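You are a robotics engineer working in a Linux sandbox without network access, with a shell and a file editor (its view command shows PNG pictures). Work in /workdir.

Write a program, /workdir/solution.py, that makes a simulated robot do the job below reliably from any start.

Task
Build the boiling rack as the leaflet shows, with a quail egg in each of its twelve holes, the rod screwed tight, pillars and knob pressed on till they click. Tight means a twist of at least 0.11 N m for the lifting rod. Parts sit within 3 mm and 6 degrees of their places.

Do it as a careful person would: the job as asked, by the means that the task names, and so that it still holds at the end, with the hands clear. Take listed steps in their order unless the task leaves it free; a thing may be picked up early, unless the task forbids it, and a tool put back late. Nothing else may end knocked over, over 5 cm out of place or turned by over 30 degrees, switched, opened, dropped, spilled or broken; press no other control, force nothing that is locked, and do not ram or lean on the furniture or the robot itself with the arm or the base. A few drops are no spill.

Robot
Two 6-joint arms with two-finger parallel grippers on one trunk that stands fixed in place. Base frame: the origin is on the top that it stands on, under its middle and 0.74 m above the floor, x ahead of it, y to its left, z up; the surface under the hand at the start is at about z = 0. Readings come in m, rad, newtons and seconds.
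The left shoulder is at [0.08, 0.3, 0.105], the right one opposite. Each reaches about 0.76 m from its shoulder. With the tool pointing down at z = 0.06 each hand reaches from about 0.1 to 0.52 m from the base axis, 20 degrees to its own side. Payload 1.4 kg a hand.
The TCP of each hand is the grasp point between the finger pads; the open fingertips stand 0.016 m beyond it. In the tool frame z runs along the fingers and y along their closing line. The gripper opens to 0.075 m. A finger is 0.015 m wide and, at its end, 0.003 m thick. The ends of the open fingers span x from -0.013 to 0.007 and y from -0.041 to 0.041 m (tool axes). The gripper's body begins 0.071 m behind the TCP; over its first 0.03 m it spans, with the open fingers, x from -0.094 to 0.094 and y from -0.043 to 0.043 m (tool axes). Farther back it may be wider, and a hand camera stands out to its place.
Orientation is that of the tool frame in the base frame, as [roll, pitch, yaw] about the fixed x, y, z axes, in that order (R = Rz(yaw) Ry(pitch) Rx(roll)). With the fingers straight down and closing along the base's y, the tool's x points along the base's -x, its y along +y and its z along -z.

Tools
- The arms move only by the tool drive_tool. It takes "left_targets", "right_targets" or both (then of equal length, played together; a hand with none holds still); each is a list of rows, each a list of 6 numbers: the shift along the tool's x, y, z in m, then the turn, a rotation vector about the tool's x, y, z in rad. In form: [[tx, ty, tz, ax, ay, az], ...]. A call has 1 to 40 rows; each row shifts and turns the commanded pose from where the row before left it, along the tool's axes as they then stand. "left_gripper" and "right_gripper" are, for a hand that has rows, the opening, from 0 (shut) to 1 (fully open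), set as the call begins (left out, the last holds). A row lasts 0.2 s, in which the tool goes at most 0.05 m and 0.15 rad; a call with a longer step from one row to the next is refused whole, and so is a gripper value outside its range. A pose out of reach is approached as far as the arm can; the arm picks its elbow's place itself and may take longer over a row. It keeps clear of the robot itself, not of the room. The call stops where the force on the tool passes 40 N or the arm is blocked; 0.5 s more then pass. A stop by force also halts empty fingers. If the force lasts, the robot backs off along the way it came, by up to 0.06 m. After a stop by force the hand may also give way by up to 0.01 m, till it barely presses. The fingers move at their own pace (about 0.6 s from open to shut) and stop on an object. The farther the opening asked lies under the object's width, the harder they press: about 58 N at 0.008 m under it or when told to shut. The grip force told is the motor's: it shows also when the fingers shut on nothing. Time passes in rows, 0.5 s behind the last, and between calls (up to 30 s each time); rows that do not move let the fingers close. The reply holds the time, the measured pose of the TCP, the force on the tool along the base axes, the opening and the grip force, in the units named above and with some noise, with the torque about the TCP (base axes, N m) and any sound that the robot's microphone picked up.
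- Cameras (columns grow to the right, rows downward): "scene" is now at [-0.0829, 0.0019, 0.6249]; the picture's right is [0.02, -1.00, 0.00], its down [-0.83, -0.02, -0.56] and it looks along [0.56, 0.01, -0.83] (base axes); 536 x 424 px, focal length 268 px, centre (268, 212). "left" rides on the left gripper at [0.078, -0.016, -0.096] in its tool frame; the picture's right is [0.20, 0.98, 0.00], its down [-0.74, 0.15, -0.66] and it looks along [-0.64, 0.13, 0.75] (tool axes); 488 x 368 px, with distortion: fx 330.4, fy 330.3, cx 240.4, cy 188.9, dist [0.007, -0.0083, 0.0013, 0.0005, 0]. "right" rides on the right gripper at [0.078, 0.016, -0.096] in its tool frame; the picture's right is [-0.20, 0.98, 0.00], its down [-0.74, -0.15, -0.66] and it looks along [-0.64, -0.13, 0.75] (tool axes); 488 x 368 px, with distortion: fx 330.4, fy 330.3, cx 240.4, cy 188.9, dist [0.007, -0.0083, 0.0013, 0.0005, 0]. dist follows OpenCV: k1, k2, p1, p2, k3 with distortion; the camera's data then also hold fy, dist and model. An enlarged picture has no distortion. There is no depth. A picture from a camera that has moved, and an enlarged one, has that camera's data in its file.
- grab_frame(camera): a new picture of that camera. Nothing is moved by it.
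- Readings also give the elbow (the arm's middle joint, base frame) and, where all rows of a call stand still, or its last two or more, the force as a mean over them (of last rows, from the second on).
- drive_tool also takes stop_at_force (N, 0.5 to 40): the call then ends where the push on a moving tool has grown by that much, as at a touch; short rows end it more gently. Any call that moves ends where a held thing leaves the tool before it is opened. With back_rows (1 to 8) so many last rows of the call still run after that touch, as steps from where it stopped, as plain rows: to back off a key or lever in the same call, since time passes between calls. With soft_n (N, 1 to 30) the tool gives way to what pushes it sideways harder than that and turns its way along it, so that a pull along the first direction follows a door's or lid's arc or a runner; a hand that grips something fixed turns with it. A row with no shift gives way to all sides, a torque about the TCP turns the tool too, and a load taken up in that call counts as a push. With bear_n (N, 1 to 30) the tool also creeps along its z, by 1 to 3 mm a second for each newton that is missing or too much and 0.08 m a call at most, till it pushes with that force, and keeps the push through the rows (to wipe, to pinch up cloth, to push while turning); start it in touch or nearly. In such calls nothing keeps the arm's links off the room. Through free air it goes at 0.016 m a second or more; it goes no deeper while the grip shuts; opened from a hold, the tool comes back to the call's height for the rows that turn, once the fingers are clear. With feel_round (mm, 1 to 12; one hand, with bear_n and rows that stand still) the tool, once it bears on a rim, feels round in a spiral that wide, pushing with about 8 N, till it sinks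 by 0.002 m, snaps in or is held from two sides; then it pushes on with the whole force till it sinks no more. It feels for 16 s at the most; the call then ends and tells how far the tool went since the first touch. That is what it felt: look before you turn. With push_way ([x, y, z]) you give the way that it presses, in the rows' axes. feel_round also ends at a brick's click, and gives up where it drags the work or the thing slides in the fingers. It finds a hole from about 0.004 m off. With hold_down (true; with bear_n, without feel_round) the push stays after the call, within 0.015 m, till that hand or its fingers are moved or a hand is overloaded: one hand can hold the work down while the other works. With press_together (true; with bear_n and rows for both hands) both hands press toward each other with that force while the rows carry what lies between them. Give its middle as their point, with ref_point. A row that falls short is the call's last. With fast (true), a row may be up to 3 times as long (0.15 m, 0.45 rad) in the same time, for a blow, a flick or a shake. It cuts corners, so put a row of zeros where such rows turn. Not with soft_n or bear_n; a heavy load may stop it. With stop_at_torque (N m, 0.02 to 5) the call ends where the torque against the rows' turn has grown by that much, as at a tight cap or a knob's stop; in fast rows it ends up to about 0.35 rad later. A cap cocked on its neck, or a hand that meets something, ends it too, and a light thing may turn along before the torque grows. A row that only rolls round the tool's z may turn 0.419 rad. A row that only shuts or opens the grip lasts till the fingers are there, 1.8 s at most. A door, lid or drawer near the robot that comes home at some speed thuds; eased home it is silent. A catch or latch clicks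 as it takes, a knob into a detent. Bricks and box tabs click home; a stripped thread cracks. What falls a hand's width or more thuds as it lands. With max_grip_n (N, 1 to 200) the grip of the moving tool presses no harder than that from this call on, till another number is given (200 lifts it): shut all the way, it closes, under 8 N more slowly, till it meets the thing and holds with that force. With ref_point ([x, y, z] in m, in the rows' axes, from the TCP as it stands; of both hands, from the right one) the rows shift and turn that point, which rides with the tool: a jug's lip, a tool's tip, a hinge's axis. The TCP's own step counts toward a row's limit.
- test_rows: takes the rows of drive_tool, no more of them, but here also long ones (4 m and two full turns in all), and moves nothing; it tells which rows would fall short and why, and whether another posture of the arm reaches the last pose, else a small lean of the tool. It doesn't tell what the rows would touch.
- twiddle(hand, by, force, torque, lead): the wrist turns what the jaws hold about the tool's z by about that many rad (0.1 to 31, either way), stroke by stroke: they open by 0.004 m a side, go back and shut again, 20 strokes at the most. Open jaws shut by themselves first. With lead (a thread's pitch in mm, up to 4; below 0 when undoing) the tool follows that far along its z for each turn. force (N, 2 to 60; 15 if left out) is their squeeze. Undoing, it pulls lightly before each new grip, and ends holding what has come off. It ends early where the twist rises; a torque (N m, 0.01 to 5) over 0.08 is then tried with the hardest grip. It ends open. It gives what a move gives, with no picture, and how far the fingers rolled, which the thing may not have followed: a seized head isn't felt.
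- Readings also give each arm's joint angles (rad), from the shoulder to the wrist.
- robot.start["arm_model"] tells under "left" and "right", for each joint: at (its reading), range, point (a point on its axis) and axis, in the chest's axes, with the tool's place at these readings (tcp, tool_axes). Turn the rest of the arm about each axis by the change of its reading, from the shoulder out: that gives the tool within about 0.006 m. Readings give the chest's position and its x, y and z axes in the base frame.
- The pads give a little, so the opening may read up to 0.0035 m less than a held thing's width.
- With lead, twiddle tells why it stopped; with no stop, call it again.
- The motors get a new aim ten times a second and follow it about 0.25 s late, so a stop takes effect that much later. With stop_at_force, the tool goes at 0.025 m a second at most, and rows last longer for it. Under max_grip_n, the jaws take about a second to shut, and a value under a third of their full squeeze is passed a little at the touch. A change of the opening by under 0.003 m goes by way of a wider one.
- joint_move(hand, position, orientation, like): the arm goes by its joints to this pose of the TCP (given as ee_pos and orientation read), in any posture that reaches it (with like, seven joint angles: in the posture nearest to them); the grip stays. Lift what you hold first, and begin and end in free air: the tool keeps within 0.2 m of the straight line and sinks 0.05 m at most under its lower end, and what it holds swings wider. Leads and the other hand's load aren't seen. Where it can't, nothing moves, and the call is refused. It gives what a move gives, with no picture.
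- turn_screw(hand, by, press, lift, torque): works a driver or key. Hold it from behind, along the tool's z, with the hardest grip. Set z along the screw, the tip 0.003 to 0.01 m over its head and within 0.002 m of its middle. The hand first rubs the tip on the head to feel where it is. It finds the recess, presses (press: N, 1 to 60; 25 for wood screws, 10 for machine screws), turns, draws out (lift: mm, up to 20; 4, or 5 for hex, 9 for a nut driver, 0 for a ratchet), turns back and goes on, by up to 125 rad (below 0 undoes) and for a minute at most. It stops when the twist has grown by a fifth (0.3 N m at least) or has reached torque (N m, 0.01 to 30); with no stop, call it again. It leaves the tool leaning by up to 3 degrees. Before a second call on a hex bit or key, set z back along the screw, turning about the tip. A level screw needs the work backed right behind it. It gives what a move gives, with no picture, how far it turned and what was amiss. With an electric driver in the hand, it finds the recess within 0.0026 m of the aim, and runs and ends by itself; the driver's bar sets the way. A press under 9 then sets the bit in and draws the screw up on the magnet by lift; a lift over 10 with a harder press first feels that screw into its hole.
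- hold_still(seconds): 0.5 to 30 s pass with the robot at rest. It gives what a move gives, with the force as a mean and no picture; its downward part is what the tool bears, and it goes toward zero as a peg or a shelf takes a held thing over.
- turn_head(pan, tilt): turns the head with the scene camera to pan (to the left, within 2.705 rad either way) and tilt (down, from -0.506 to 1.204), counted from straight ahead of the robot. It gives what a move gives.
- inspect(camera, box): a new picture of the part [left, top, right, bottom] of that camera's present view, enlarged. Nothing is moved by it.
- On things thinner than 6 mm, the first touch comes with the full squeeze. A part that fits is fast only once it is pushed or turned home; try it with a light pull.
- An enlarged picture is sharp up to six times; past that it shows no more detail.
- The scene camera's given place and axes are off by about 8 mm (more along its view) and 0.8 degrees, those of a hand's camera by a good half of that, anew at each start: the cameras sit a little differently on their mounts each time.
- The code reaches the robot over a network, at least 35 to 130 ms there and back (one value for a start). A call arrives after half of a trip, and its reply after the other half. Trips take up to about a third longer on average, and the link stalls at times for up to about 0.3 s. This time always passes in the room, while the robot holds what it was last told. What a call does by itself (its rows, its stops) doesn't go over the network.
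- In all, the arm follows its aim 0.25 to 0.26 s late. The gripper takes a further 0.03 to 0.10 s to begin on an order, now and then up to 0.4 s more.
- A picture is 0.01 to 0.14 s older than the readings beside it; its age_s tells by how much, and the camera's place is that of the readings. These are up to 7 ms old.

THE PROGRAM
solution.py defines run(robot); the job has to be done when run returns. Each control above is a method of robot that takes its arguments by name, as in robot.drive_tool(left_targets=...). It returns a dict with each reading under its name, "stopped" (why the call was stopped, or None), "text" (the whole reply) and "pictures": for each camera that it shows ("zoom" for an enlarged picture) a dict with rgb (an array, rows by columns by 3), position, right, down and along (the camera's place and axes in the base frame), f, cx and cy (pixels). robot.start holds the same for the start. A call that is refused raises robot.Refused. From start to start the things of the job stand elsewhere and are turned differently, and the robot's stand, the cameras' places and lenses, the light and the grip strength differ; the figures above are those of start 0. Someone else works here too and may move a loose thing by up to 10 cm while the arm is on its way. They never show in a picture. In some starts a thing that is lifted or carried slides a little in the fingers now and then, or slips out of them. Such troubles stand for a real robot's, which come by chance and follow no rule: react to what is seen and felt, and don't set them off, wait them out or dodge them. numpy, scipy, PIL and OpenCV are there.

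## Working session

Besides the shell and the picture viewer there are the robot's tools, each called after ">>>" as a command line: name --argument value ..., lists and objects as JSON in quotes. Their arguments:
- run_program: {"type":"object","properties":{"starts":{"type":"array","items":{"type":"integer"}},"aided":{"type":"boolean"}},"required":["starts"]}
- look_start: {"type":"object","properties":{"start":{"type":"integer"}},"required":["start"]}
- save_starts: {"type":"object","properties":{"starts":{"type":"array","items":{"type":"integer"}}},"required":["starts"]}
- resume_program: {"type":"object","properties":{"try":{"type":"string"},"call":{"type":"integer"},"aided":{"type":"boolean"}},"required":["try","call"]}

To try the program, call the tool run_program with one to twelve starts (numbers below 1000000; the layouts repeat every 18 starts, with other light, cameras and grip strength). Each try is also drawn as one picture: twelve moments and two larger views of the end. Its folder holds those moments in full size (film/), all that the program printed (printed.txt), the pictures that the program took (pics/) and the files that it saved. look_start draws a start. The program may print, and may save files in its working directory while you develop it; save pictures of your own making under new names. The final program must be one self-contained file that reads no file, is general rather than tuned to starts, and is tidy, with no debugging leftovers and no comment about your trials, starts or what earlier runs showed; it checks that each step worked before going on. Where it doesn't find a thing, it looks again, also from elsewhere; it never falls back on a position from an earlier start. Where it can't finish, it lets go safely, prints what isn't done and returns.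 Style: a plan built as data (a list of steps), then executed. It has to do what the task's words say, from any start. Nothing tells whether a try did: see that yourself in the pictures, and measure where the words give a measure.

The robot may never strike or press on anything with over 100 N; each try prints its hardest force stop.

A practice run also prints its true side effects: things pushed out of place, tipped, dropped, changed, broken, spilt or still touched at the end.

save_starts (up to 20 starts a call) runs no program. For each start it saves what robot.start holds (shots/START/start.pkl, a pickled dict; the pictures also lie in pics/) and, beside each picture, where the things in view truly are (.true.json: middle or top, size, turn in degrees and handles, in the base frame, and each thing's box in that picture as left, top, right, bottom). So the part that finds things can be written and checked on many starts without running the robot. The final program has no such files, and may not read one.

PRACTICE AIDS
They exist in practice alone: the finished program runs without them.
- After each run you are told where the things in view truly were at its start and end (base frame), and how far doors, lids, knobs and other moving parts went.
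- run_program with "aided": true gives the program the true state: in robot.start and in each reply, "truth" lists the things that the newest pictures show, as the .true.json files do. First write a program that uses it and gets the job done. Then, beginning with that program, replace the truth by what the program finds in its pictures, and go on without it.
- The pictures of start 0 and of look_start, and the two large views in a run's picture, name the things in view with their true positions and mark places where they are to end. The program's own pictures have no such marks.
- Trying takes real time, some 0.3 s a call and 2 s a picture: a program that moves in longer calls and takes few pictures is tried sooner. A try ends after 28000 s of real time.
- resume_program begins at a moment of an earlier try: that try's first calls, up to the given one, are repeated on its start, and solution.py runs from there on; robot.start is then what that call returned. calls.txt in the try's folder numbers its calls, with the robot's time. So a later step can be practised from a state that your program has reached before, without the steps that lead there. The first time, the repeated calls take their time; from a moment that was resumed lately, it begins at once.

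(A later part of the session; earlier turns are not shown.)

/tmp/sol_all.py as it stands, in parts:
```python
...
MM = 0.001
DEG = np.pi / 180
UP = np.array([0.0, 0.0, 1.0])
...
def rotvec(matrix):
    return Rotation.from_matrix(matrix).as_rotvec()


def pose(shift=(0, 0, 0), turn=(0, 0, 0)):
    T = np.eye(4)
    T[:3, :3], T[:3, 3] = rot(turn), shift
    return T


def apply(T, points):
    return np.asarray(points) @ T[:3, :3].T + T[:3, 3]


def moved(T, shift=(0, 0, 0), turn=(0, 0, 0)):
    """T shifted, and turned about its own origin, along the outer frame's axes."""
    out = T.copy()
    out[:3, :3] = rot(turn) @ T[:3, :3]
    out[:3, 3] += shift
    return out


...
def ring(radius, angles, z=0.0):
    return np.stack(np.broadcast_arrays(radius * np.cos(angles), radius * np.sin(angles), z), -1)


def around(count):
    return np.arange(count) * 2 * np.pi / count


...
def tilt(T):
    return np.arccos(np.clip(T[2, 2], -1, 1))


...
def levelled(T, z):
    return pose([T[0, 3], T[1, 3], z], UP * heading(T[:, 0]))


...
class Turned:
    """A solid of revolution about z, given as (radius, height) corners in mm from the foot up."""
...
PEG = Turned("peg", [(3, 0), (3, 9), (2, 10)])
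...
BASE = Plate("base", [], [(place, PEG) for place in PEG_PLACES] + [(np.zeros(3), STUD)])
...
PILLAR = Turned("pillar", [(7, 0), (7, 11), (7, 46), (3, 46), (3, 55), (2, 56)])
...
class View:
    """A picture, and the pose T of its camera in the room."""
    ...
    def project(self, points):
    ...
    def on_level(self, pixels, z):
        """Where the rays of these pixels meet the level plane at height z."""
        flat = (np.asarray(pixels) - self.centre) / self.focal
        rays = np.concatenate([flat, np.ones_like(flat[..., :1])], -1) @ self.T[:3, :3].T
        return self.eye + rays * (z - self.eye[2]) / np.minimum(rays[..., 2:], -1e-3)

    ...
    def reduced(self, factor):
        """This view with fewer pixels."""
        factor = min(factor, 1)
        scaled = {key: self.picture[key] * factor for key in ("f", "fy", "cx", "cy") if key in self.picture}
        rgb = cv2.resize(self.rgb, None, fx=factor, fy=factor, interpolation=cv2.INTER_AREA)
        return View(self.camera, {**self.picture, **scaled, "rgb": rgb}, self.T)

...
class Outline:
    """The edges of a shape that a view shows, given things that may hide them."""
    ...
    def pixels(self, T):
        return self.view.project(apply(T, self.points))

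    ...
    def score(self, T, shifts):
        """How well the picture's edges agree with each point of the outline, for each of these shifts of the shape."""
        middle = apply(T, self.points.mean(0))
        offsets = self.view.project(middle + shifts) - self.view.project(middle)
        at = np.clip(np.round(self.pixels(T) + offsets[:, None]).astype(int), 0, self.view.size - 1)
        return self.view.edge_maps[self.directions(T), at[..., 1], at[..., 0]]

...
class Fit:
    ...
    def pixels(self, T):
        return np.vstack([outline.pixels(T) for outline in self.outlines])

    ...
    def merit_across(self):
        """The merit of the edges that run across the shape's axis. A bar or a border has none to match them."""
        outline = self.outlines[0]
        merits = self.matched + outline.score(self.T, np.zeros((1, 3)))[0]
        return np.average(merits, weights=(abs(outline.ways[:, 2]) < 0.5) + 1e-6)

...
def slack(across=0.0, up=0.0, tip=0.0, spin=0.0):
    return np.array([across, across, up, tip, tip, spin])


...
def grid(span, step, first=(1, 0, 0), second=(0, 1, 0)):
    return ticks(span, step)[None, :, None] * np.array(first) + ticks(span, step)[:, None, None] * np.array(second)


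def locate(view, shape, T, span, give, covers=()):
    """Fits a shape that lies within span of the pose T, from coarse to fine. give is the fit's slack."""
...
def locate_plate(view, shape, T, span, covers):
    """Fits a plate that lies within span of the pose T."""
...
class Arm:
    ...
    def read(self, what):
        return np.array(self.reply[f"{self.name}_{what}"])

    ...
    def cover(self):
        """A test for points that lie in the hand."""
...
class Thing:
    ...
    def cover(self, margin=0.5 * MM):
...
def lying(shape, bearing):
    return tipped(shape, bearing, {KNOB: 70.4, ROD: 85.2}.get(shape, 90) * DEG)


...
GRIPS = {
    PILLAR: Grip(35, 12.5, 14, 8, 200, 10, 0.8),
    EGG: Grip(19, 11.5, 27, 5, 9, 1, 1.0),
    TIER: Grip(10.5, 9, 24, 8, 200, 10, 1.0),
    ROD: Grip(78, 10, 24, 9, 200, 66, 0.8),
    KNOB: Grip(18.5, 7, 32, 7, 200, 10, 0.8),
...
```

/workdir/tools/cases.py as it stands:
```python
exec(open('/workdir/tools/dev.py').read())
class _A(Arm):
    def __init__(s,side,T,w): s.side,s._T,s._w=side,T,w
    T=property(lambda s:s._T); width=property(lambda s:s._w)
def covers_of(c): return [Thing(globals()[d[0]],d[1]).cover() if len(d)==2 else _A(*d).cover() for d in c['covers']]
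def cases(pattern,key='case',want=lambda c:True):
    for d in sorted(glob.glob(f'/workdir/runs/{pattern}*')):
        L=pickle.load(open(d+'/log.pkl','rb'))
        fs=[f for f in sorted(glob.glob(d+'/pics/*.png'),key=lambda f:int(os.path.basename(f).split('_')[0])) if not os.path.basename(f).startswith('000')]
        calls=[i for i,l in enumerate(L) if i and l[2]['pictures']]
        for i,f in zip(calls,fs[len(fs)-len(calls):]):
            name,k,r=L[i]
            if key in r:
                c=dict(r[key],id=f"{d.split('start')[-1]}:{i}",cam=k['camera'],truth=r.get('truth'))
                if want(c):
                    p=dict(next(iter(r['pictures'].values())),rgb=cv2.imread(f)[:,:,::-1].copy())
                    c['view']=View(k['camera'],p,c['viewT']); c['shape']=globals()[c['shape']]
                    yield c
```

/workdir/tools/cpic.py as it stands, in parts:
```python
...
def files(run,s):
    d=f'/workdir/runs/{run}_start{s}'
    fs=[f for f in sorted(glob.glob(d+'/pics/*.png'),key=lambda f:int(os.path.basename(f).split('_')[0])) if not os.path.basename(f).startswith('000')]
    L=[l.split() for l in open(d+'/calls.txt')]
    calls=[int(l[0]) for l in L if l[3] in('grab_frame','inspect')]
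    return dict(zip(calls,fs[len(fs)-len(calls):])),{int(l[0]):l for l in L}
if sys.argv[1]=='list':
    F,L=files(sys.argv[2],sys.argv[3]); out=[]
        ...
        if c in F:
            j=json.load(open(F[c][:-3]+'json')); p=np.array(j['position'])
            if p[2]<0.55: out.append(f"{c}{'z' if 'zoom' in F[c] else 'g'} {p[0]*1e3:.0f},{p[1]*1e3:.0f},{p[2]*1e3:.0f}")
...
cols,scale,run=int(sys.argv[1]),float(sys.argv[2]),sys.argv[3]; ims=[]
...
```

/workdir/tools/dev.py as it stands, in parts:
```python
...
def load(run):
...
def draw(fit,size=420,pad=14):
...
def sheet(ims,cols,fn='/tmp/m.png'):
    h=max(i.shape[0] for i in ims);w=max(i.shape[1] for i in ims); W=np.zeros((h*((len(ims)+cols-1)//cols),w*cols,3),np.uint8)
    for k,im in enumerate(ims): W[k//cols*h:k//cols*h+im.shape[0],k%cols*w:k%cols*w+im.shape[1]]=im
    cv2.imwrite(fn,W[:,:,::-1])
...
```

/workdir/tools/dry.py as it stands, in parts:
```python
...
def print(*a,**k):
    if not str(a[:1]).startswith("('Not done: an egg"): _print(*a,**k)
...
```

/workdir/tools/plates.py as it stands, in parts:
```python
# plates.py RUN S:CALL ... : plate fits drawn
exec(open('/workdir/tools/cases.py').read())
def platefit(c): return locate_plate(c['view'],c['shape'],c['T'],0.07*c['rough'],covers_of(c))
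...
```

View /tmp/m.png

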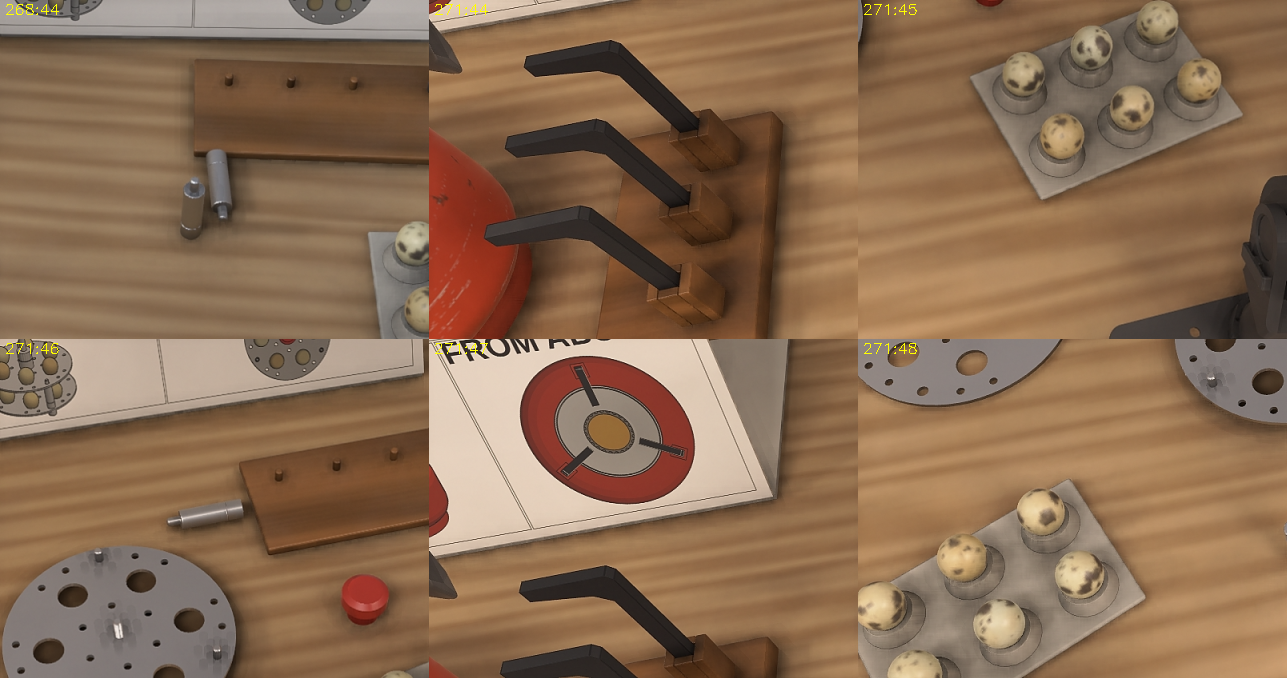

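```bash
cd /workdir; export OMP_NUM_THREADS=1; cat > /tmp/flip.py <<'E'
exec(open('/workdir/tools/cases.py').read())
import json,time
src=open('/workdir/tools/cpic.py').read(); exec(src[:src.index("if sys.argv[1]=='list'")])
HOLED=Turned("pillar",[(3.1,0),(4.2,0),(7,0),(7,11),(7,46),(3,46),(3,55),(2,56)])
FLIP=pose(UP*46*MM,[0,np.pi,0])
def manual(s,call,lie):
    F,L=files('030',s); j=json.load(open(F[call][:-3]+'json')); j['rgb']=cv2.imread(F[call])[:,:,::-1].copy()
    head=j['position'][2]>.5; v=View('scene' if head else 'left',j)
    best=[]
    for dz in ([0] if head else [-.01,0,.01]):
        z=(.007 if lie else .028)+dz; mid=v.on_level(v.size/2,z); c=v.reduced(1500/v.scale(mid))
        for b in around(48) if lie else [0,1]:
            T=lying(PILLAR,b) if lie else (FLIP if b else pose()); T=moved(T,mid-apply(T,UP*.028))
            sh=grid(.02,.001).reshape(-1,3); sc=Outline(c,HOLED,T,(),2).score(T,sh).mean(1); best.append((sc.max(),moved(T,sh[sc.argmax()])))
    give=slack(.005,0,0,.17) if head else slack(.014,.014,0,.09*lie)
    best.sort(key=lambda p:-p[0]); f=max((locate(v,HOLED,T,.005,give) for _,T in best[:4]),key=lambda f:f.merit)
    return dict(id=f'{s}:{call}',cam=v.camera,picture=j,viewT=v.T,T=f.T,fitT=f.T,span=.005 if head else .014,give=give,covers=[])
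if not os.path.exists('/tmp/manual.pkl'):
    pickle.dump([manual(*a) for a in [(268,44,1),(271,46,1),(268,186,1),(268,201,1),(268,214,0),(271,117,1),(271,139,0),(271,967,1),(266,231,1),(266,246,1),(266,458,1)]],open('/tmp/manual.pkl','wb'))
C=pickle.load(open('/tmp/manual.pkl','rb')); P=pickle.load(open('/tmp/pillars.pkl','rb'))
which=sys.argv[1]
if which=='a': C+= [c for c in P if c['cam']!='scene' and tilt(c['T'])>1]
if which=='b': C=[c for c in P if c['cam']=='scene']
if which=='c': C=[c for c in P if tilt(c['T'])<1][::8]
ims=[]
for c in C:
    v=View(c['cam'],c['picture'],c['viewT']); cov=covers_of(c); row=[]; span=max(c['span'],.012); t=time.time()
    for sh in (PILLAR,HOLED):
        f=locate(v,sh,c['T'],span,c['give'],cov); g=locate(v,sh,f.T@FLIP,span,c['give'],cov)
        row+=[f.merit,g.merit,f.merit_across(),g.merit_across()]
    if max(row[:2])>.8 or which!='b':
        print(c['id'].ljust(9),np.round(row,2),'d %.2f %.2f'%(row[0]-row[1],row[4]-row[5]),'%.1fs'%((time.time()-t)/4),flush=True); ims+=draw(f,190)+draw(g,190)
if which=='a': sheet(ims[:24],8,'/tmp/m1.png')
E
(time python3 /tmp/flip.py a) 2>&1 | grep -v "^$\|user\|sys"; (python3 /tmp/flip.py b > /tmp/b.txt &  python3 /tmp/flip.py c > /tmp/c.txt; wait); cat /tmp/b.txt; echo; awk '{print $(NF-1), $0}' /tmp/c.txt | sort -n | cut -d' ' -f2- | head -12
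```

```text
268:44    [1.23 1.17 0.88 0.84 1.23 1.08 0.88 0.8 ] d 0.06 0.14 0.5s
271:46    [1.04 0.85 0.8  0.58 1.04 0.83 0.8  0.67] d 0.19 0.21 0.5s
268:186   [1.27 1.13 0.83 0.71 1.27 1.05 0.83 0.68] d 0.14 0.21 1.4s
268:201   [1.18 0.96 0.83 0.62 1.14 0.96 0.89 0.62] d 0.22 0.18 1.8s
268:214   [0.7  0.54 0.95 0.68 0.78 0.54 1.02 0.69] d 0.16 0.24 0.6s
271:117   [0.6  0.59 0.6  0.54 0.56 0.64 0.53 0.59] d 0.01 -0.08 1.7s
271:139   [1.22 0.96 0.9  0.62 1.22 0.99 1.01 0.68] d 0.25 0.24 0.6s
271:967   [1.28 1.18 0.96 0.8  1.11 1.19 0.73 0.8 ] d 0.09 -0.07 1.4s
266:231   [1.22 1.12 0.92 0.84 1.22 1.01 0.92 0.74] d 0.10 0.21 1.7s
266:246   [1.37 1.3  1.24 1.14 1.37 1.12 1.24 0.88] d 0.07 0.25 1.6s
266:458   [1.31 1.07 1.12 0.83 1.17 1.07 0.94 0.82] d 0.24 0.10 1.7s
109:122   [0.91 1.26 0.78 1.11 0.91 1.15 0.78 0.99] d -0.35 -0.25 1.7s
109:123   [0.97 1.29 0.69 1.09 0.97 1.21 0.69 1.01] d -0.32 -0.24 8.1s
109:126   [0.87 1.14 0.52 0.89 0.87 1.03 0.52 0.8 ] d -0.27 -0.17 1.7s
109:129   [0.9  1.15 0.56 0.83 0.9  1.08 0.56 0.83] d -0.25 -0.18 1.7s
109:133   [1.08 1.36 0.95 1.29 1.08 1.27 0.95 1.18] d -0.28 -0.19 1.0s
109:274   [1.21 1.06 0.98 0.83 1.21 0.95 0.98 0.72] d 0.15 0.26 1.4s
109:282   [0.94 0.66 0.92 0.66 0.94 0.57 0.92 0.46] d 0.29 0.37 0.9s
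109:287   [1.34 1.27 1.12 0.97 1.34 1.11 1.12 0.81] d 0.07 0.23 1.3s
109:303   [1.23 1.11 1.39 1.3  1.23 0.9  1.39 0.83] d 0.12 0.33 1.0s
124:236   [1.37 1.32 1.08 0.95 1.37 1.15 1.08 0.78] d 0.04 0.22 1.5s
124:359   [1.59 1.46 1.38 1.06 1.59 1.46 1.38 1.06] d 0.14 0.14 0.9s
124:428   [1.34 1.24 1.17 0.97 1.34 1.13 1.17 0.89] d 0.10 0.21 1.6s
214:171   [1.33 1.34 0.98 0.98 1.33 1.14 0.98 0.78] d -0.01 0.19 1.3s
217:193   [1.12 0.98 0.87 0.85 1.12 0.93 0.87 0.7 ] d 0.13 0.19 1.6s
217:209   [1.28 1.18 0.93 0.75 1.28 1.08 0.93 0.73] d 0.10 0.20 1.4s
232:178   [1.34 1.31 1.04 0.94 1.34 1.12 1.04 0.75] d 0.03 0.22 1.0s
235:260   [1.08 0.99 0.81 0.72 1.08 0.88 0.81 0.63] d 0.09 0.20 1.2s
235:268   [0.98 0.53 0.9  0.52 0.98 0.63 0.9  0.58] d 0.44 0.34 0.8s
235:271   [1.06 0.59 0.96 0.57 1.06 0.84 0.96 0.77] d 0.46 0.22 0.7s
235:276   [1.27 1.19 1.1  0.97 1.27 1.02 1.1  0.78] d 0.08 0.25 1.1s
250:165   [1.39 1.38 1.08 1.04 1.39 1.22 1.08 0.88] d 0.01 0.18 0.9s
real	3m37.465s
109:53    [1.09 0.95 0.84 0.75 1.09 0.87 0.84 1.  ] d 0.14 0.22 0.3s
109:200   [0.9  1.13 0.7  1.06 0.9  1.04 0.7  0.92] d -0.23 -0.14 0.3s
109:201   [1.23 0.91 1.16 0.75 1.03 0.91 0.83 0.74] d 0.31 0.12 0.4s
124:45    [1.45 1.21 1.26 0.91 1.45 1.09 1.26 0.82] d 0.25 0.36 0.4s
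124:205   [1.44 1.22 1.23 0.96 1.44 1.12 1.23 0.88] d 0.21 0.32 0.3s
124:357   [1.32 1.2  1.11 0.92 1.32 1.14 1.11 0.92] d 0.12 0.18 0.4s
124:426   [1.1  1.36 0.8  1.08 1.1  1.29 0.8  1.04] d -0.27 -0.20 0.5s
214:45    [1.17 1.33 0.91 1.09 1.1  1.33 0.87 1.09] d -0.16 -0.23 0.3s
214:158   [1.18 1.32 0.9  1.08 1.1  1.32 0.86 1.08] d -0.15 -0.22 0.4s
214:159   [1.32 1.16 1.1  0.9  1.32 1.1  1.1  0.88] d 0.16 0.23 0.4s
214:258   [0.8  0.47 0.59 0.32 0.71 0.53 0.57 0.34] d 0.33 0.18 0.4s
214:259   [1.17 1.31 0.91 1.07 1.09 1.31 0.88 1.07] d -0.14 -0.22 0.5s
214:260   [1.34 1.18 1.11 0.91 1.34 1.09 1.11 0.86] d 0.16 0.25 0.4s
214:358   [1.15 1.33 0.86 1.08 1.07 1.33 0.82 1.09] d -0.17 -0.26 0.4s
214:359   [1.34 1.17 1.1  0.89 1.34 1.1  1.1  0.85] d 0.16 0.24 0.4s
214:460   [1.16 1.32 0.91 1.09 1.09 1.33 0.86 1.1 ] d -0.16 -0.24 0.4s
214:461   [0.96 0.85 0.38 0.36 0.85 0.89 0.37 0.48] d 0.11 -0.04 0.4s
214:462   [1.33 1.16 1.12 0.89 1.33 1.1  1.12 0.87] d 0.17 0.23 0.4s
214:564   [1.18 1.33 0.9  1.09 1.1  1.33 0.86 1.09] d -0.15 -0.23 0.4s
214:565   [1.36 1.17 1.14 0.88 1.36 1.1  1.14 0.84] d 0.19 0.26 0.4s
214:45    [1.13 1.33 0.85 1.09 1.06 1.33 0.82 1.09] d -0.20 -0.28 0.5s
217:47    [0.92 1.19 0.76 0.94 0.79 1.19 0.81 0.94] d -0.27 -0.40 0.4s
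232:44    [1.22 1.39 0.89 1.15 1.11 1.39 0.82 1.15] d -0.17 -0.27 0.4s
235:44    [0.97 1.08 0.85 0.91 0.73 1.09 0.72 0.93] d -0.11 -0.36 0.3s
235:45    [1.08 0.88 0.95 0.77 1.08 0.91 0.95 0.83] d 0.20 0.17 0.4s
235:125   [1.04 0.88 0.95 0.82 1.04 0.85 0.95 0.76] d 0.15 0.19 0.4s
235:128   [0.98 1.09 0.84 0.9  0.71 1.09 0.69 0.9 ] d -0.11 -0.38 0.4s
250:44    [1.33 1.12 1.11 0.78 1.33 1.04 1.11 0.77] d 0.21 0.29 0.4s

124:376   [0.3  0.3  0.23 0.19 0.3  0.91 0.23 0.59] d -0.01 -0.62 1.3s
225:112   [0.9  1.04 0.89 0.9  0.9  0.94 0.89 0.76] d -0.14 -0.03 0.8s
203:180   [0.83 0.94 0.82 0.76 0.83 0.82 0.82 0.63] d -0.11 0.01 0.5s
224:213   [0.91 0.9  0.65 0.66 0.91 0.9  0.65 0.73] d 0.01 0.01 0.8s
224:260   [1.   1.08 0.82 0.87 1.   0.94 0.82 0.71] d -0.08 0.06 0.8s
221:247   [1.06 1.11 0.87 0.86 1.06 0.98 0.87 0.74] d -0.05 0.08 0.8s
229:107   [0.79 0.75 0.8  0.7  0.79 0.71 0.8  0.65] d 0.04 0.08 0.5s
204:107   [0.79 0.79 0.84 0.79 0.79 0.7  0.84 0.63] d -0.01 0.09 0.5s
212:173   [0.76 0.72 0.83 0.69 0.76 0.67 0.83 0.62] d 0.04 0.09 0.8s
233:111   [0.77 0.75 0.72 0.7  0.77 0.68 0.72 0.57] d 0.03 0.09 0.4s
234:103   [0.92 0.89 0.95 0.79 0.92 0.83 0.95 0.72] d 0.03 0.09 0.4s
121:187   [0.94 0.92 0.87 0.79 0.94 0.84 0.87 0.7 ] d 0.02 0.10 0.5s
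```

View /tmp/m1.png

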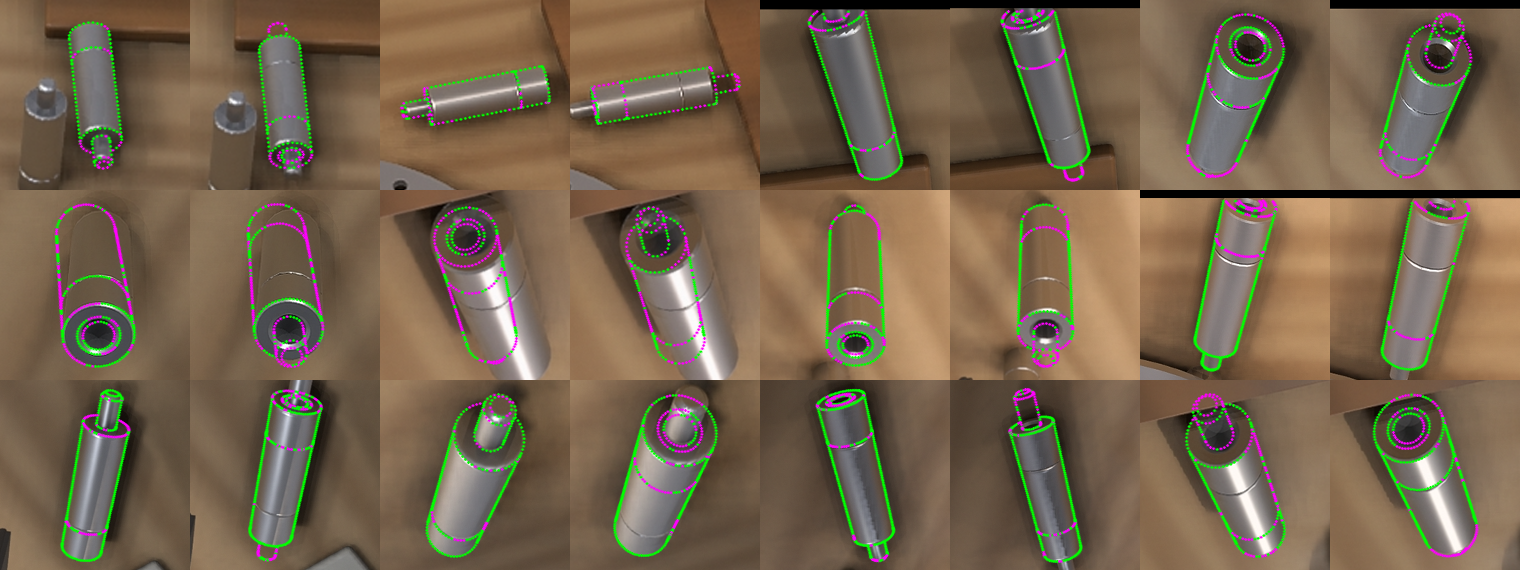

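```bash
cd /workdir; export OMP_NUM_THREADS=1; cat > /tmp/p262.py <<'E'
exec(open('/workdir/tools/cases.py').read())
import json,time
src=open('/workdir/tools/cpic.py').read(); exec(src[:src.index("if sys.argv[1]=='list'")])
F,L=files('030',262)
def V(call):
    j=json.load(open(F[call][:-3]+'json')); j['rgb']=cv2.imread(F[call])[:,:,::-1].copy(); return View('right',j)
mount=pose([.078,.016,-.096],rotvec(np.c_[[-.2,.98,0],[-.74,-.15,-.66],[-.64,-.13,.75]]))
ims=[]
for z,gs in [(141,[139]),(196,[192,194]),(226,[224]),(317,[315]),(449,[447])]:
    v=V(z); tool=v.T@inv(mount); T=pose(apply(tool,GRIPS[PILLAR].pinch)-UP*.035); cov=[_A(-1,tool,.0125).cover()]
    fits=[locate(v,PILLAR,T,.008,slack(.008,.008,.02),cov)]
    for k in range(2): fits.append(locate(v,PILLAR,fits[-1].T,.004,slack(.004,.004,.02),cov))
    print(z,[(round(f.merit,2),(f.T[:2,2]/DEG).round(1),(apply(inv(tool)@f.T,UP*.035)/MM).round(1)) for f in fits[::2]])
    f=fits[-1]; ims+=draw(f,300)
    for g in gs:
        w=V(g); p=locate_plate(w,BASE,pose([.254,.035,.015]),.07,[_A(-1,w.T@inv(mount),.0125).cover()])
        rel=inv(p.T)@w.T@inv(v.T)@f.T; pegs=ring(.068,around(6)+np.pi/2); k=np.argmin(norm(pegs-rel[:3,3],axis=1))
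        print('   ',g,'plate',round(p.share,2),'foot-peg in cam-level axes',((p.T[:3,:3]@(rel[:3,3]-pegs[k]))@levelled(w.T,0)[:3,:3]/MM).round(1),'tilt',(rel[:2,2]/DEG).round(1))
    c=w.project(apply(p.T,pegs[k]+UP*.01)); s=4
    im=cv2.warpAffine(w.rgb,np.array([[s,0,150-s*c[0]],[0,s,150-s*c[1]]]),(300,300),flags=cv2.INTER_CUBIC)
    for sh,TT in ((PEG,p.T@pose(pegs[k])),(PILLAR,p.T@rel)):
        for u in (Outline(w,sh,TT).pixels(TT)-c)*s+150: cv2.circle(im,tuple(np.round(u).astype(int)),1,(0,255,0),-1)
    ims.append(im)
sheet(ims[::2]+ims[1::2],5)
E
time python3 /tmp/p262.py
```

```text
141 [(1.25, array([-1. , -0.8]), array([1.5, 3.8, 5.6])), (1.25, array([-1.1, -0.9]), array([1.6, 3.8, 5.4]))]
    139 plate 0.97 foot-peg in cam-level axes [ 1.4 -3.7  9.6] tilt [-0.8 -2.4]
196 [(1.32, array([-0.7, -1. ]), array([1.2, 3.8, 4.7])), (1.29, array([-0.6, -1.1]), array([1.3, 3.9, 4.5]))]
    192 plate 0.9 foot-peg in cam-level axes [-3.  -1.7  9.5] tilt [-0.6 -1.6]
    194 plate 0.9 foot-peg in cam-level axes [-3.  -1.7  9.6] tilt [-0.7 -2.3]
226 [(1.25, array([-0.8, -0.9]), array([1. , 3.8, 4.7])), (1.36, array([-0.6, -1.2]), array([1.2, 3.8, 4.7]))]
    224 plate 0.91 foot-peg in cam-level axes [-3.  -0.6  9.5] tilt [-0.7 -2.4]
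317 [(1.18, array([-0.3, -1.2]), array([0.3, 3.6, 5.9])), (1.17, array([-1.1, -1.1]), array([1. , 3.8, 5. ]))]
    315 plate 0.94 foot-peg in cam-level axes [ 2.7 -0.7  9.2] tilt [-0.5 -3.1]
449 [(1.28, array([-0.7, -0.8]), array([1.3, 3.8, 6.4])), (1.3, array([-0.7, -0.9]), array([1.4, 3.8, 6.2]))]
    447 plate 0.93 foot-peg in cam-level axes [ 0.6 -3.2  9.6] tilt [-0.4 -2.3]
real	0m8.299s
user	0m8.082s
sys	0m0.140s
```

View /tmp/m.png

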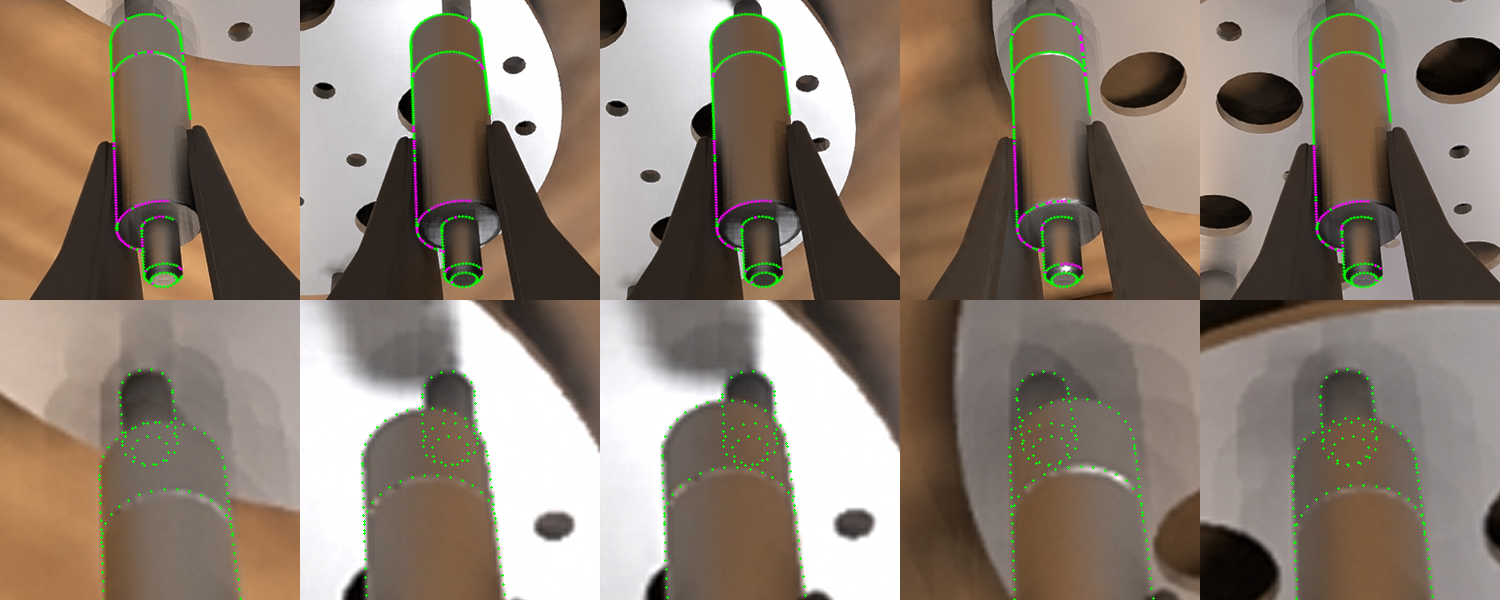

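```bash
cd /workdir; export OMP_NUM_THREADS=1; python3 - <<'E'
s=open('/tmp/p262.py').read()
s=s.replace("[(141,[139]),(196,[192,194]),(226,[224]),(317,[315]),(449,[447])]","[(z,[c for c in F if a<c<b and 'zoom' not in F[c]]) for z,a,b in [(141,126,150),(196,181,226),(317,300,332),(449,436,462)]]")
s=s.replace("'foot-peg in cam-level axes',((p.T[:3,:3]@(rel[:3,3]-pegs[k]))@levelled(w.T,0)[:3,:3]/MM).round(1)","'foot-peg',((p.T[:3,:3]@(rel[:3,3]-pegs[k]))/MM).round(1),'told foot',((w.T@inv(v.T)@f.T)[:3,3]/MM).round(1),'base',(p.T[:3,3]/MM).round(1)")
exec(s)
E
```

```text
141 [(1.25, array([-1. , -0.8]), array([1.5, 3.8, 5.6])), (1.25, array([-1.1, -0.9]), array([1.6, 3.8, 5.4]))]
    127 plate 1.0 foot-peg [-3.2 -0.9 36.3] told foot [316.5  40.9  57. ] base [253.4  26.9  21. ] tilt [-0.  -0.7]
    129 plate 0.99 foot-peg [-2.1 -0.1 13.2] told foot [317.6  41.6  34.3] base [253.3  27.   21.6] tilt [0.  0.1]
    131 plate 0.98 foot-peg [-0.6  1.  12.8] told foot [319.4  42.6  34.1] base [253.6  26.9  21.7] tilt [ 0.1 -0.1]
    133 plate 0.98 foot-peg [-0.5  0.9 12.8] told foot [319.4  42.6  34.1] base [253.5  26.9  21.6] tilt [ 0. -0.]
    135 plate 0.97 foot-peg [1.6 3.8 9.5] told foot [320.8  46.2  30.4] base [252.9  27.5  21.3] tilt [-0.2 -0.7]
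    137 plate 0.97 foot-peg [1.6 3.8 9.5] told foot [321.2  45.6  30.2] base [253.2  27.1  20.9] tilt [-0.4 -1.5]
    139 plate 0.97 foot-peg [1.6 3.7 9.6] told foot [321.3  45.3  30.3] base [253.4  26.8  21. ] tilt [-0.8 -2.4]
    142 plate 0.97 foot-peg [ 0.4  1.7 13.2] told foot [319.4  44.2  34. ] base [252.7  27.6  21.1] tilt [-0.6 -1.9]
    144 plate 0.98 foot-peg [ 0.6  2.  14.2] told foot [319.9  44.2  35.4] base [253.   27.4  21.5] tilt [-0.1 -0.3]
    146 plate 0.98 foot-peg [-0.3  0.4 12.9] told foot [319.3  42.6  34.3] base [253.2  27.3  21.7] tilt [-0.  0.]
    148 plate 0.98 foot-peg [0.2 0.6 4.6] told foot [319.7  42.7  25.7] base [253.1  27.4  21.5] tilt [-0.2 -0.1]
196 [(1.32, array([-0.7, -1. ]), array([1.2, 3.8, 4.7])), (1.29, array([-0.6, -1.1]), array([1.3, 3.9, 4.5]))]
    182 plate 0.89 foot-peg [ 3.6  0.6 32.1] told foot [235.7 -38.1  52.9] base [252.   26.3  20. ] tilt [-0.3 -0.1]
    184 plate 0.9 foot-peg [ 2.2  1.1 15. ] told foot [234.5 -37.2  35.6] base [252.3  26.7  19.8] tilt [-0.4 -0.6]
    186 plate 0.91 foot-peg [ 1.2  0.8 13.1] told foot [234.  -37.6  34. ] base [252.7  26.6  20. ] tilt [-0.3 -0.5]
    188 plate 0.9 foot-peg [ 0.4  0.6 12.8] told foot [233.4 -37.7  33.5] base [252.9  26.7  19.9] tilt [-0.3 -0.4]
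    190 plate 0.91 foot-peg [1.7 2.9 9.5] told foot [234.7 -35.7  30. ] base [253.   26.3  19.6] tilt [-0.4 -1. ]
    192 plate 0.9 foot-peg [1.7 3.  9.5] told foot [234.7 -35.7  29.9] base [253.   26.4  19.4] tilt [-0.6 -1.6]
    194 plate 0.9 foot-peg [1.7 2.9 9.6] told foot [234.5 -35.6  29.7] base [252.8  26.5  19.1] tilt [-0.7 -2.3]
    197 plate 0.91 foot-peg [ 1.4  2.5 14.9] told foot [234.5 -36.1  35.4] base [253.1  26.4  19.6] tilt [-0.7 -2. ]
    199 plate 0.91 foot-peg [-0.   1.  14.1] told foot [233.1 -37.5  34.9] base [253.2  26.5  19.9] tilt [-0.1 -0.3]
    201 plate 0.91 foot-peg [ 0.1  1.1 14.1] told foot [233.6 -38.   34.9] base [253.7  25.9  19.9] tilt [-0.2 -0.4]
    203 plate 0.9 foot-peg [-0.   0.8 14.1] told foot [233.1 -38.1  34.9] base [253.3  26.   19.9] tilt [-0.1 -0.3]
    205 plate 0.9 foot-peg [1.3 3.3 9.5] told foot [235.  -35.7  30.2] base [253.9  26.   19.9] tilt [-0.2 -0.8]
    207 plate 0.91 foot-peg [1.3 3.3 9.5] told foot [234.9 -36.   29.8] base [253.7  25.7  19.4] tilt [-0.4 -1.5]
    209 plate 0.9 foot-peg [1.3 3.2 9.6] told foot [235.3 -36.1  29.7] base [254.2  25.6  19.1] tilt [-0.5 -2.3]
    212 plate 0.91 foot-peg [ 0.6  2.  12.2] told foot [234.1 -36.7  32.9] base [253.6  26.2  19.8] tilt [-0.4 -1.9]
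    214 plate 0.91 foot-peg [ 0.4  1.5 15.6] told foot [234.6 -37.7  36.3] base [254.4  25.7  19.8] tilt [-0.1 -0.7]
    216 plate 0.91 foot-peg [ 0.6 -0.4 15.3] told foot [234.2 -39.5  35.9] base [253.8  25.9  19.8] tilt [-0.1 -0.4]
    218 plate 0.91 foot-peg [ 0.8 -0.2 14.4] told foot [234.5 -39.2  35.1] base [253.9  25.9  19.8] tilt [-0.1 -0.5]
    220 plate 0.9 foot-peg [2.3 2.  9.5] told foot [235.8 -37.   30.1] base [253.7  25.9  19.7] tilt [-0.3 -1.2]
    222 plate 0.9 foot-peg [2.3 2.  9.6] told foot [235.4 -37.   29.6] base [253.1  26.   19.1] tilt [-0.4 -1.8]
    224 plate 0.91 foot-peg [2.3 2.  9.6] told foot [235.1 -36.6  29.5] base [252.7  26.5  18.9] tilt [-0.6 -2.5]
317 [(1.18, array([-0.3, -1.2]), array([0.3, 3.6, 5.9])), (1.17, array([-1.1, -1.1]), array([1. , 3.8, 5. ]))]
    301 plate 0.94 foot-peg [ 3.3  6.9 42.5] told foot [236.2 -26.6  62.8] base [253.   31.5  18.7] tilt [ 0.1 -1.7]
    303 plate 0.94 foot-peg [ 3.   3.5 18.3] told foot [235.6 -29.3  38.5] base [252.7  32.1  18.7] tilt [ 0.1 -0.7]
    305 plate 0.94 foot-peg [ 1.9  1.5 16.4] told foot [234.3 -31.2  36.8] base [252.5  32.2  18.9] tilt [ 0.  -0.8]
    307 plate 0.94 foot-peg [ 1.3  2.2 15. ] told foot [233.7 -30.2  35.4] base [252.4  32.6  18.9] tilt [ 0. -1.]
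    309 plate 0.94 foot-peg [ 0.5  1.2 14.4] told foot [233.  -31.4  34.7] base [252.6  32.4  18.8] tilt [-0.  -1.2]
    311 plate 0.95 foot-peg [1.5 2.6 9.1] told foot [233.7 -29.6  29.4] base [252.3  32.7  18.8] tilt [-0.1 -1.8]
    313 plate 0.94 foot-peg [1.4 2.5 9.1] told foot [234. -30.  29.] base [252.8  32.5  18.3] tilt [-0.3 -2.4]
    315 plate 0.94 foot-peg [1.4 2.5 9.2] told foot [233.7 -30.1  29. ] base [252.5  32.4  18.2] tilt [-0.5 -3.1]
    318 plate 0.94 foot-peg [-0.1  0.1 13. ] told foot [232.7 -32.2  33.2] base [253.   32.6  18.8] tilt [-0.3 -2.6]
    320 plate 0.95 foot-peg [ 0.7  1.1 15.5] told foot [233.7 -31.6  35.6] base [253.1  32.3  18.6] tilt [ 0.1 -0.5]
    322 plate 0.95 foot-peg [ 1.1  1.7 15.4] told foot [233.6 -30.6  35.8] base [252.5  32.7  18.8] tilt [ 0.1 -0.7]
    324 plate 0.94 foot-peg [ 0.3  0.5 13.3] told foot [232.4 -31.6  33.7] base [252.2  32.8  18.9] tilt [ 0.1 -0.5]
    326 plate 0.95 foot-peg [1.6 2.7 9.1] told foot [233.8 -29.3  29.3] base [252.2  33.   18.7] tilt [-0.1 -1.1]
    328 plate 0.95 foot-peg [1.4 2.4 9.1] told foot [233.7 -30.   29.2] base [252.4  32.6  18.5] tilt [-0.2 -1.9]
    330 plate 0.94 foot-peg [1.5 2.4 9.1] told foot [234.  -30.4  28.8] base [252.7  32.1  18.1] tilt [-0.4 -2.4]
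449 [(1.28, array([-0.7, -0.8]), array([1.3, 3.8, 6.4])), (1.3, array([-0.7, -0.9]), array([1.4, 3.8, 6.2]))]
    437 plate 0.91 foot-peg [-1.1  1.8 33.7] told foot [230.5 -34.7  54.4] base [251.8  28.4  19.8] tilt [ 0.3 -0.1]
    439 plate 0.93 foot-peg [-1.6  0.6 16.7] told foot [230.  -35.8  36.9] base [252.   28.5  19.3] tilt [ 0.2 -0.1]
    441 plate 0.92 foot-peg [-0.5  0.8 13.4] told foot [230.8 -35.5  33.8] base [251.6  28.7  19.6] tilt [ 0.1 -0. ]
    443 plate 0.91 foot-peg [0.9 3.1 9.4] told foot [232.2 -33.3  29.6] base [251.6  28.5  19.3] tilt [-0.  -0.7]
    445 plate 0.93 foot-peg [1.  3.1 9.5] told foot [232.6 -33.6  29.4] base [252.   28.1  19. ] tilt [-0.2 -1.5]
    447 plate 0.93 foot-peg [1.  3.1 9.6] told foot [232.7 -33.9  29.3] base [252.1  27.9  18.7] tilt [-0.4 -2.3]
    450 plate 0.92 foot-peg [-0.1  1.3 12.4] told foot [231.1 -35.   32.8] base [251.4  28.6  19.6] tilt [-0.3 -1.8]
    452 plate 0.92 foot-peg [-0.1  1.2 14.8] told foot [231.1 -35.2  35.3] base [251.5  28.5  19.6] tilt [ 0.1 -0.2]
    454 plate 0.92 foot-peg [-0.1  1.1 14.8] told foot [231.6 -35.5  35.3] base [252.1  28.2  19.6] tilt [ 0.1 -0.2]
    456 plate 0.93 foot-peg [ 0.   1.1 14.8] told foot [231.9 -35.6  35.2] base [252.3  28.2  19.5] tilt [ 0.  -0.2]
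    458 plate 0.92 foot-peg [1.3 3.1 9.4] told foot [233.1 -33.6  29.8] base [252.2  28.2  19.6] tilt [-0.  -0.5]
    460 plate 0.93 foot-peg [0.1 0.3 4.8] told foot [231.4 -36.3  25.1] base [251.7  28.2  19.4] tilt [-0.1 -0.5]
```

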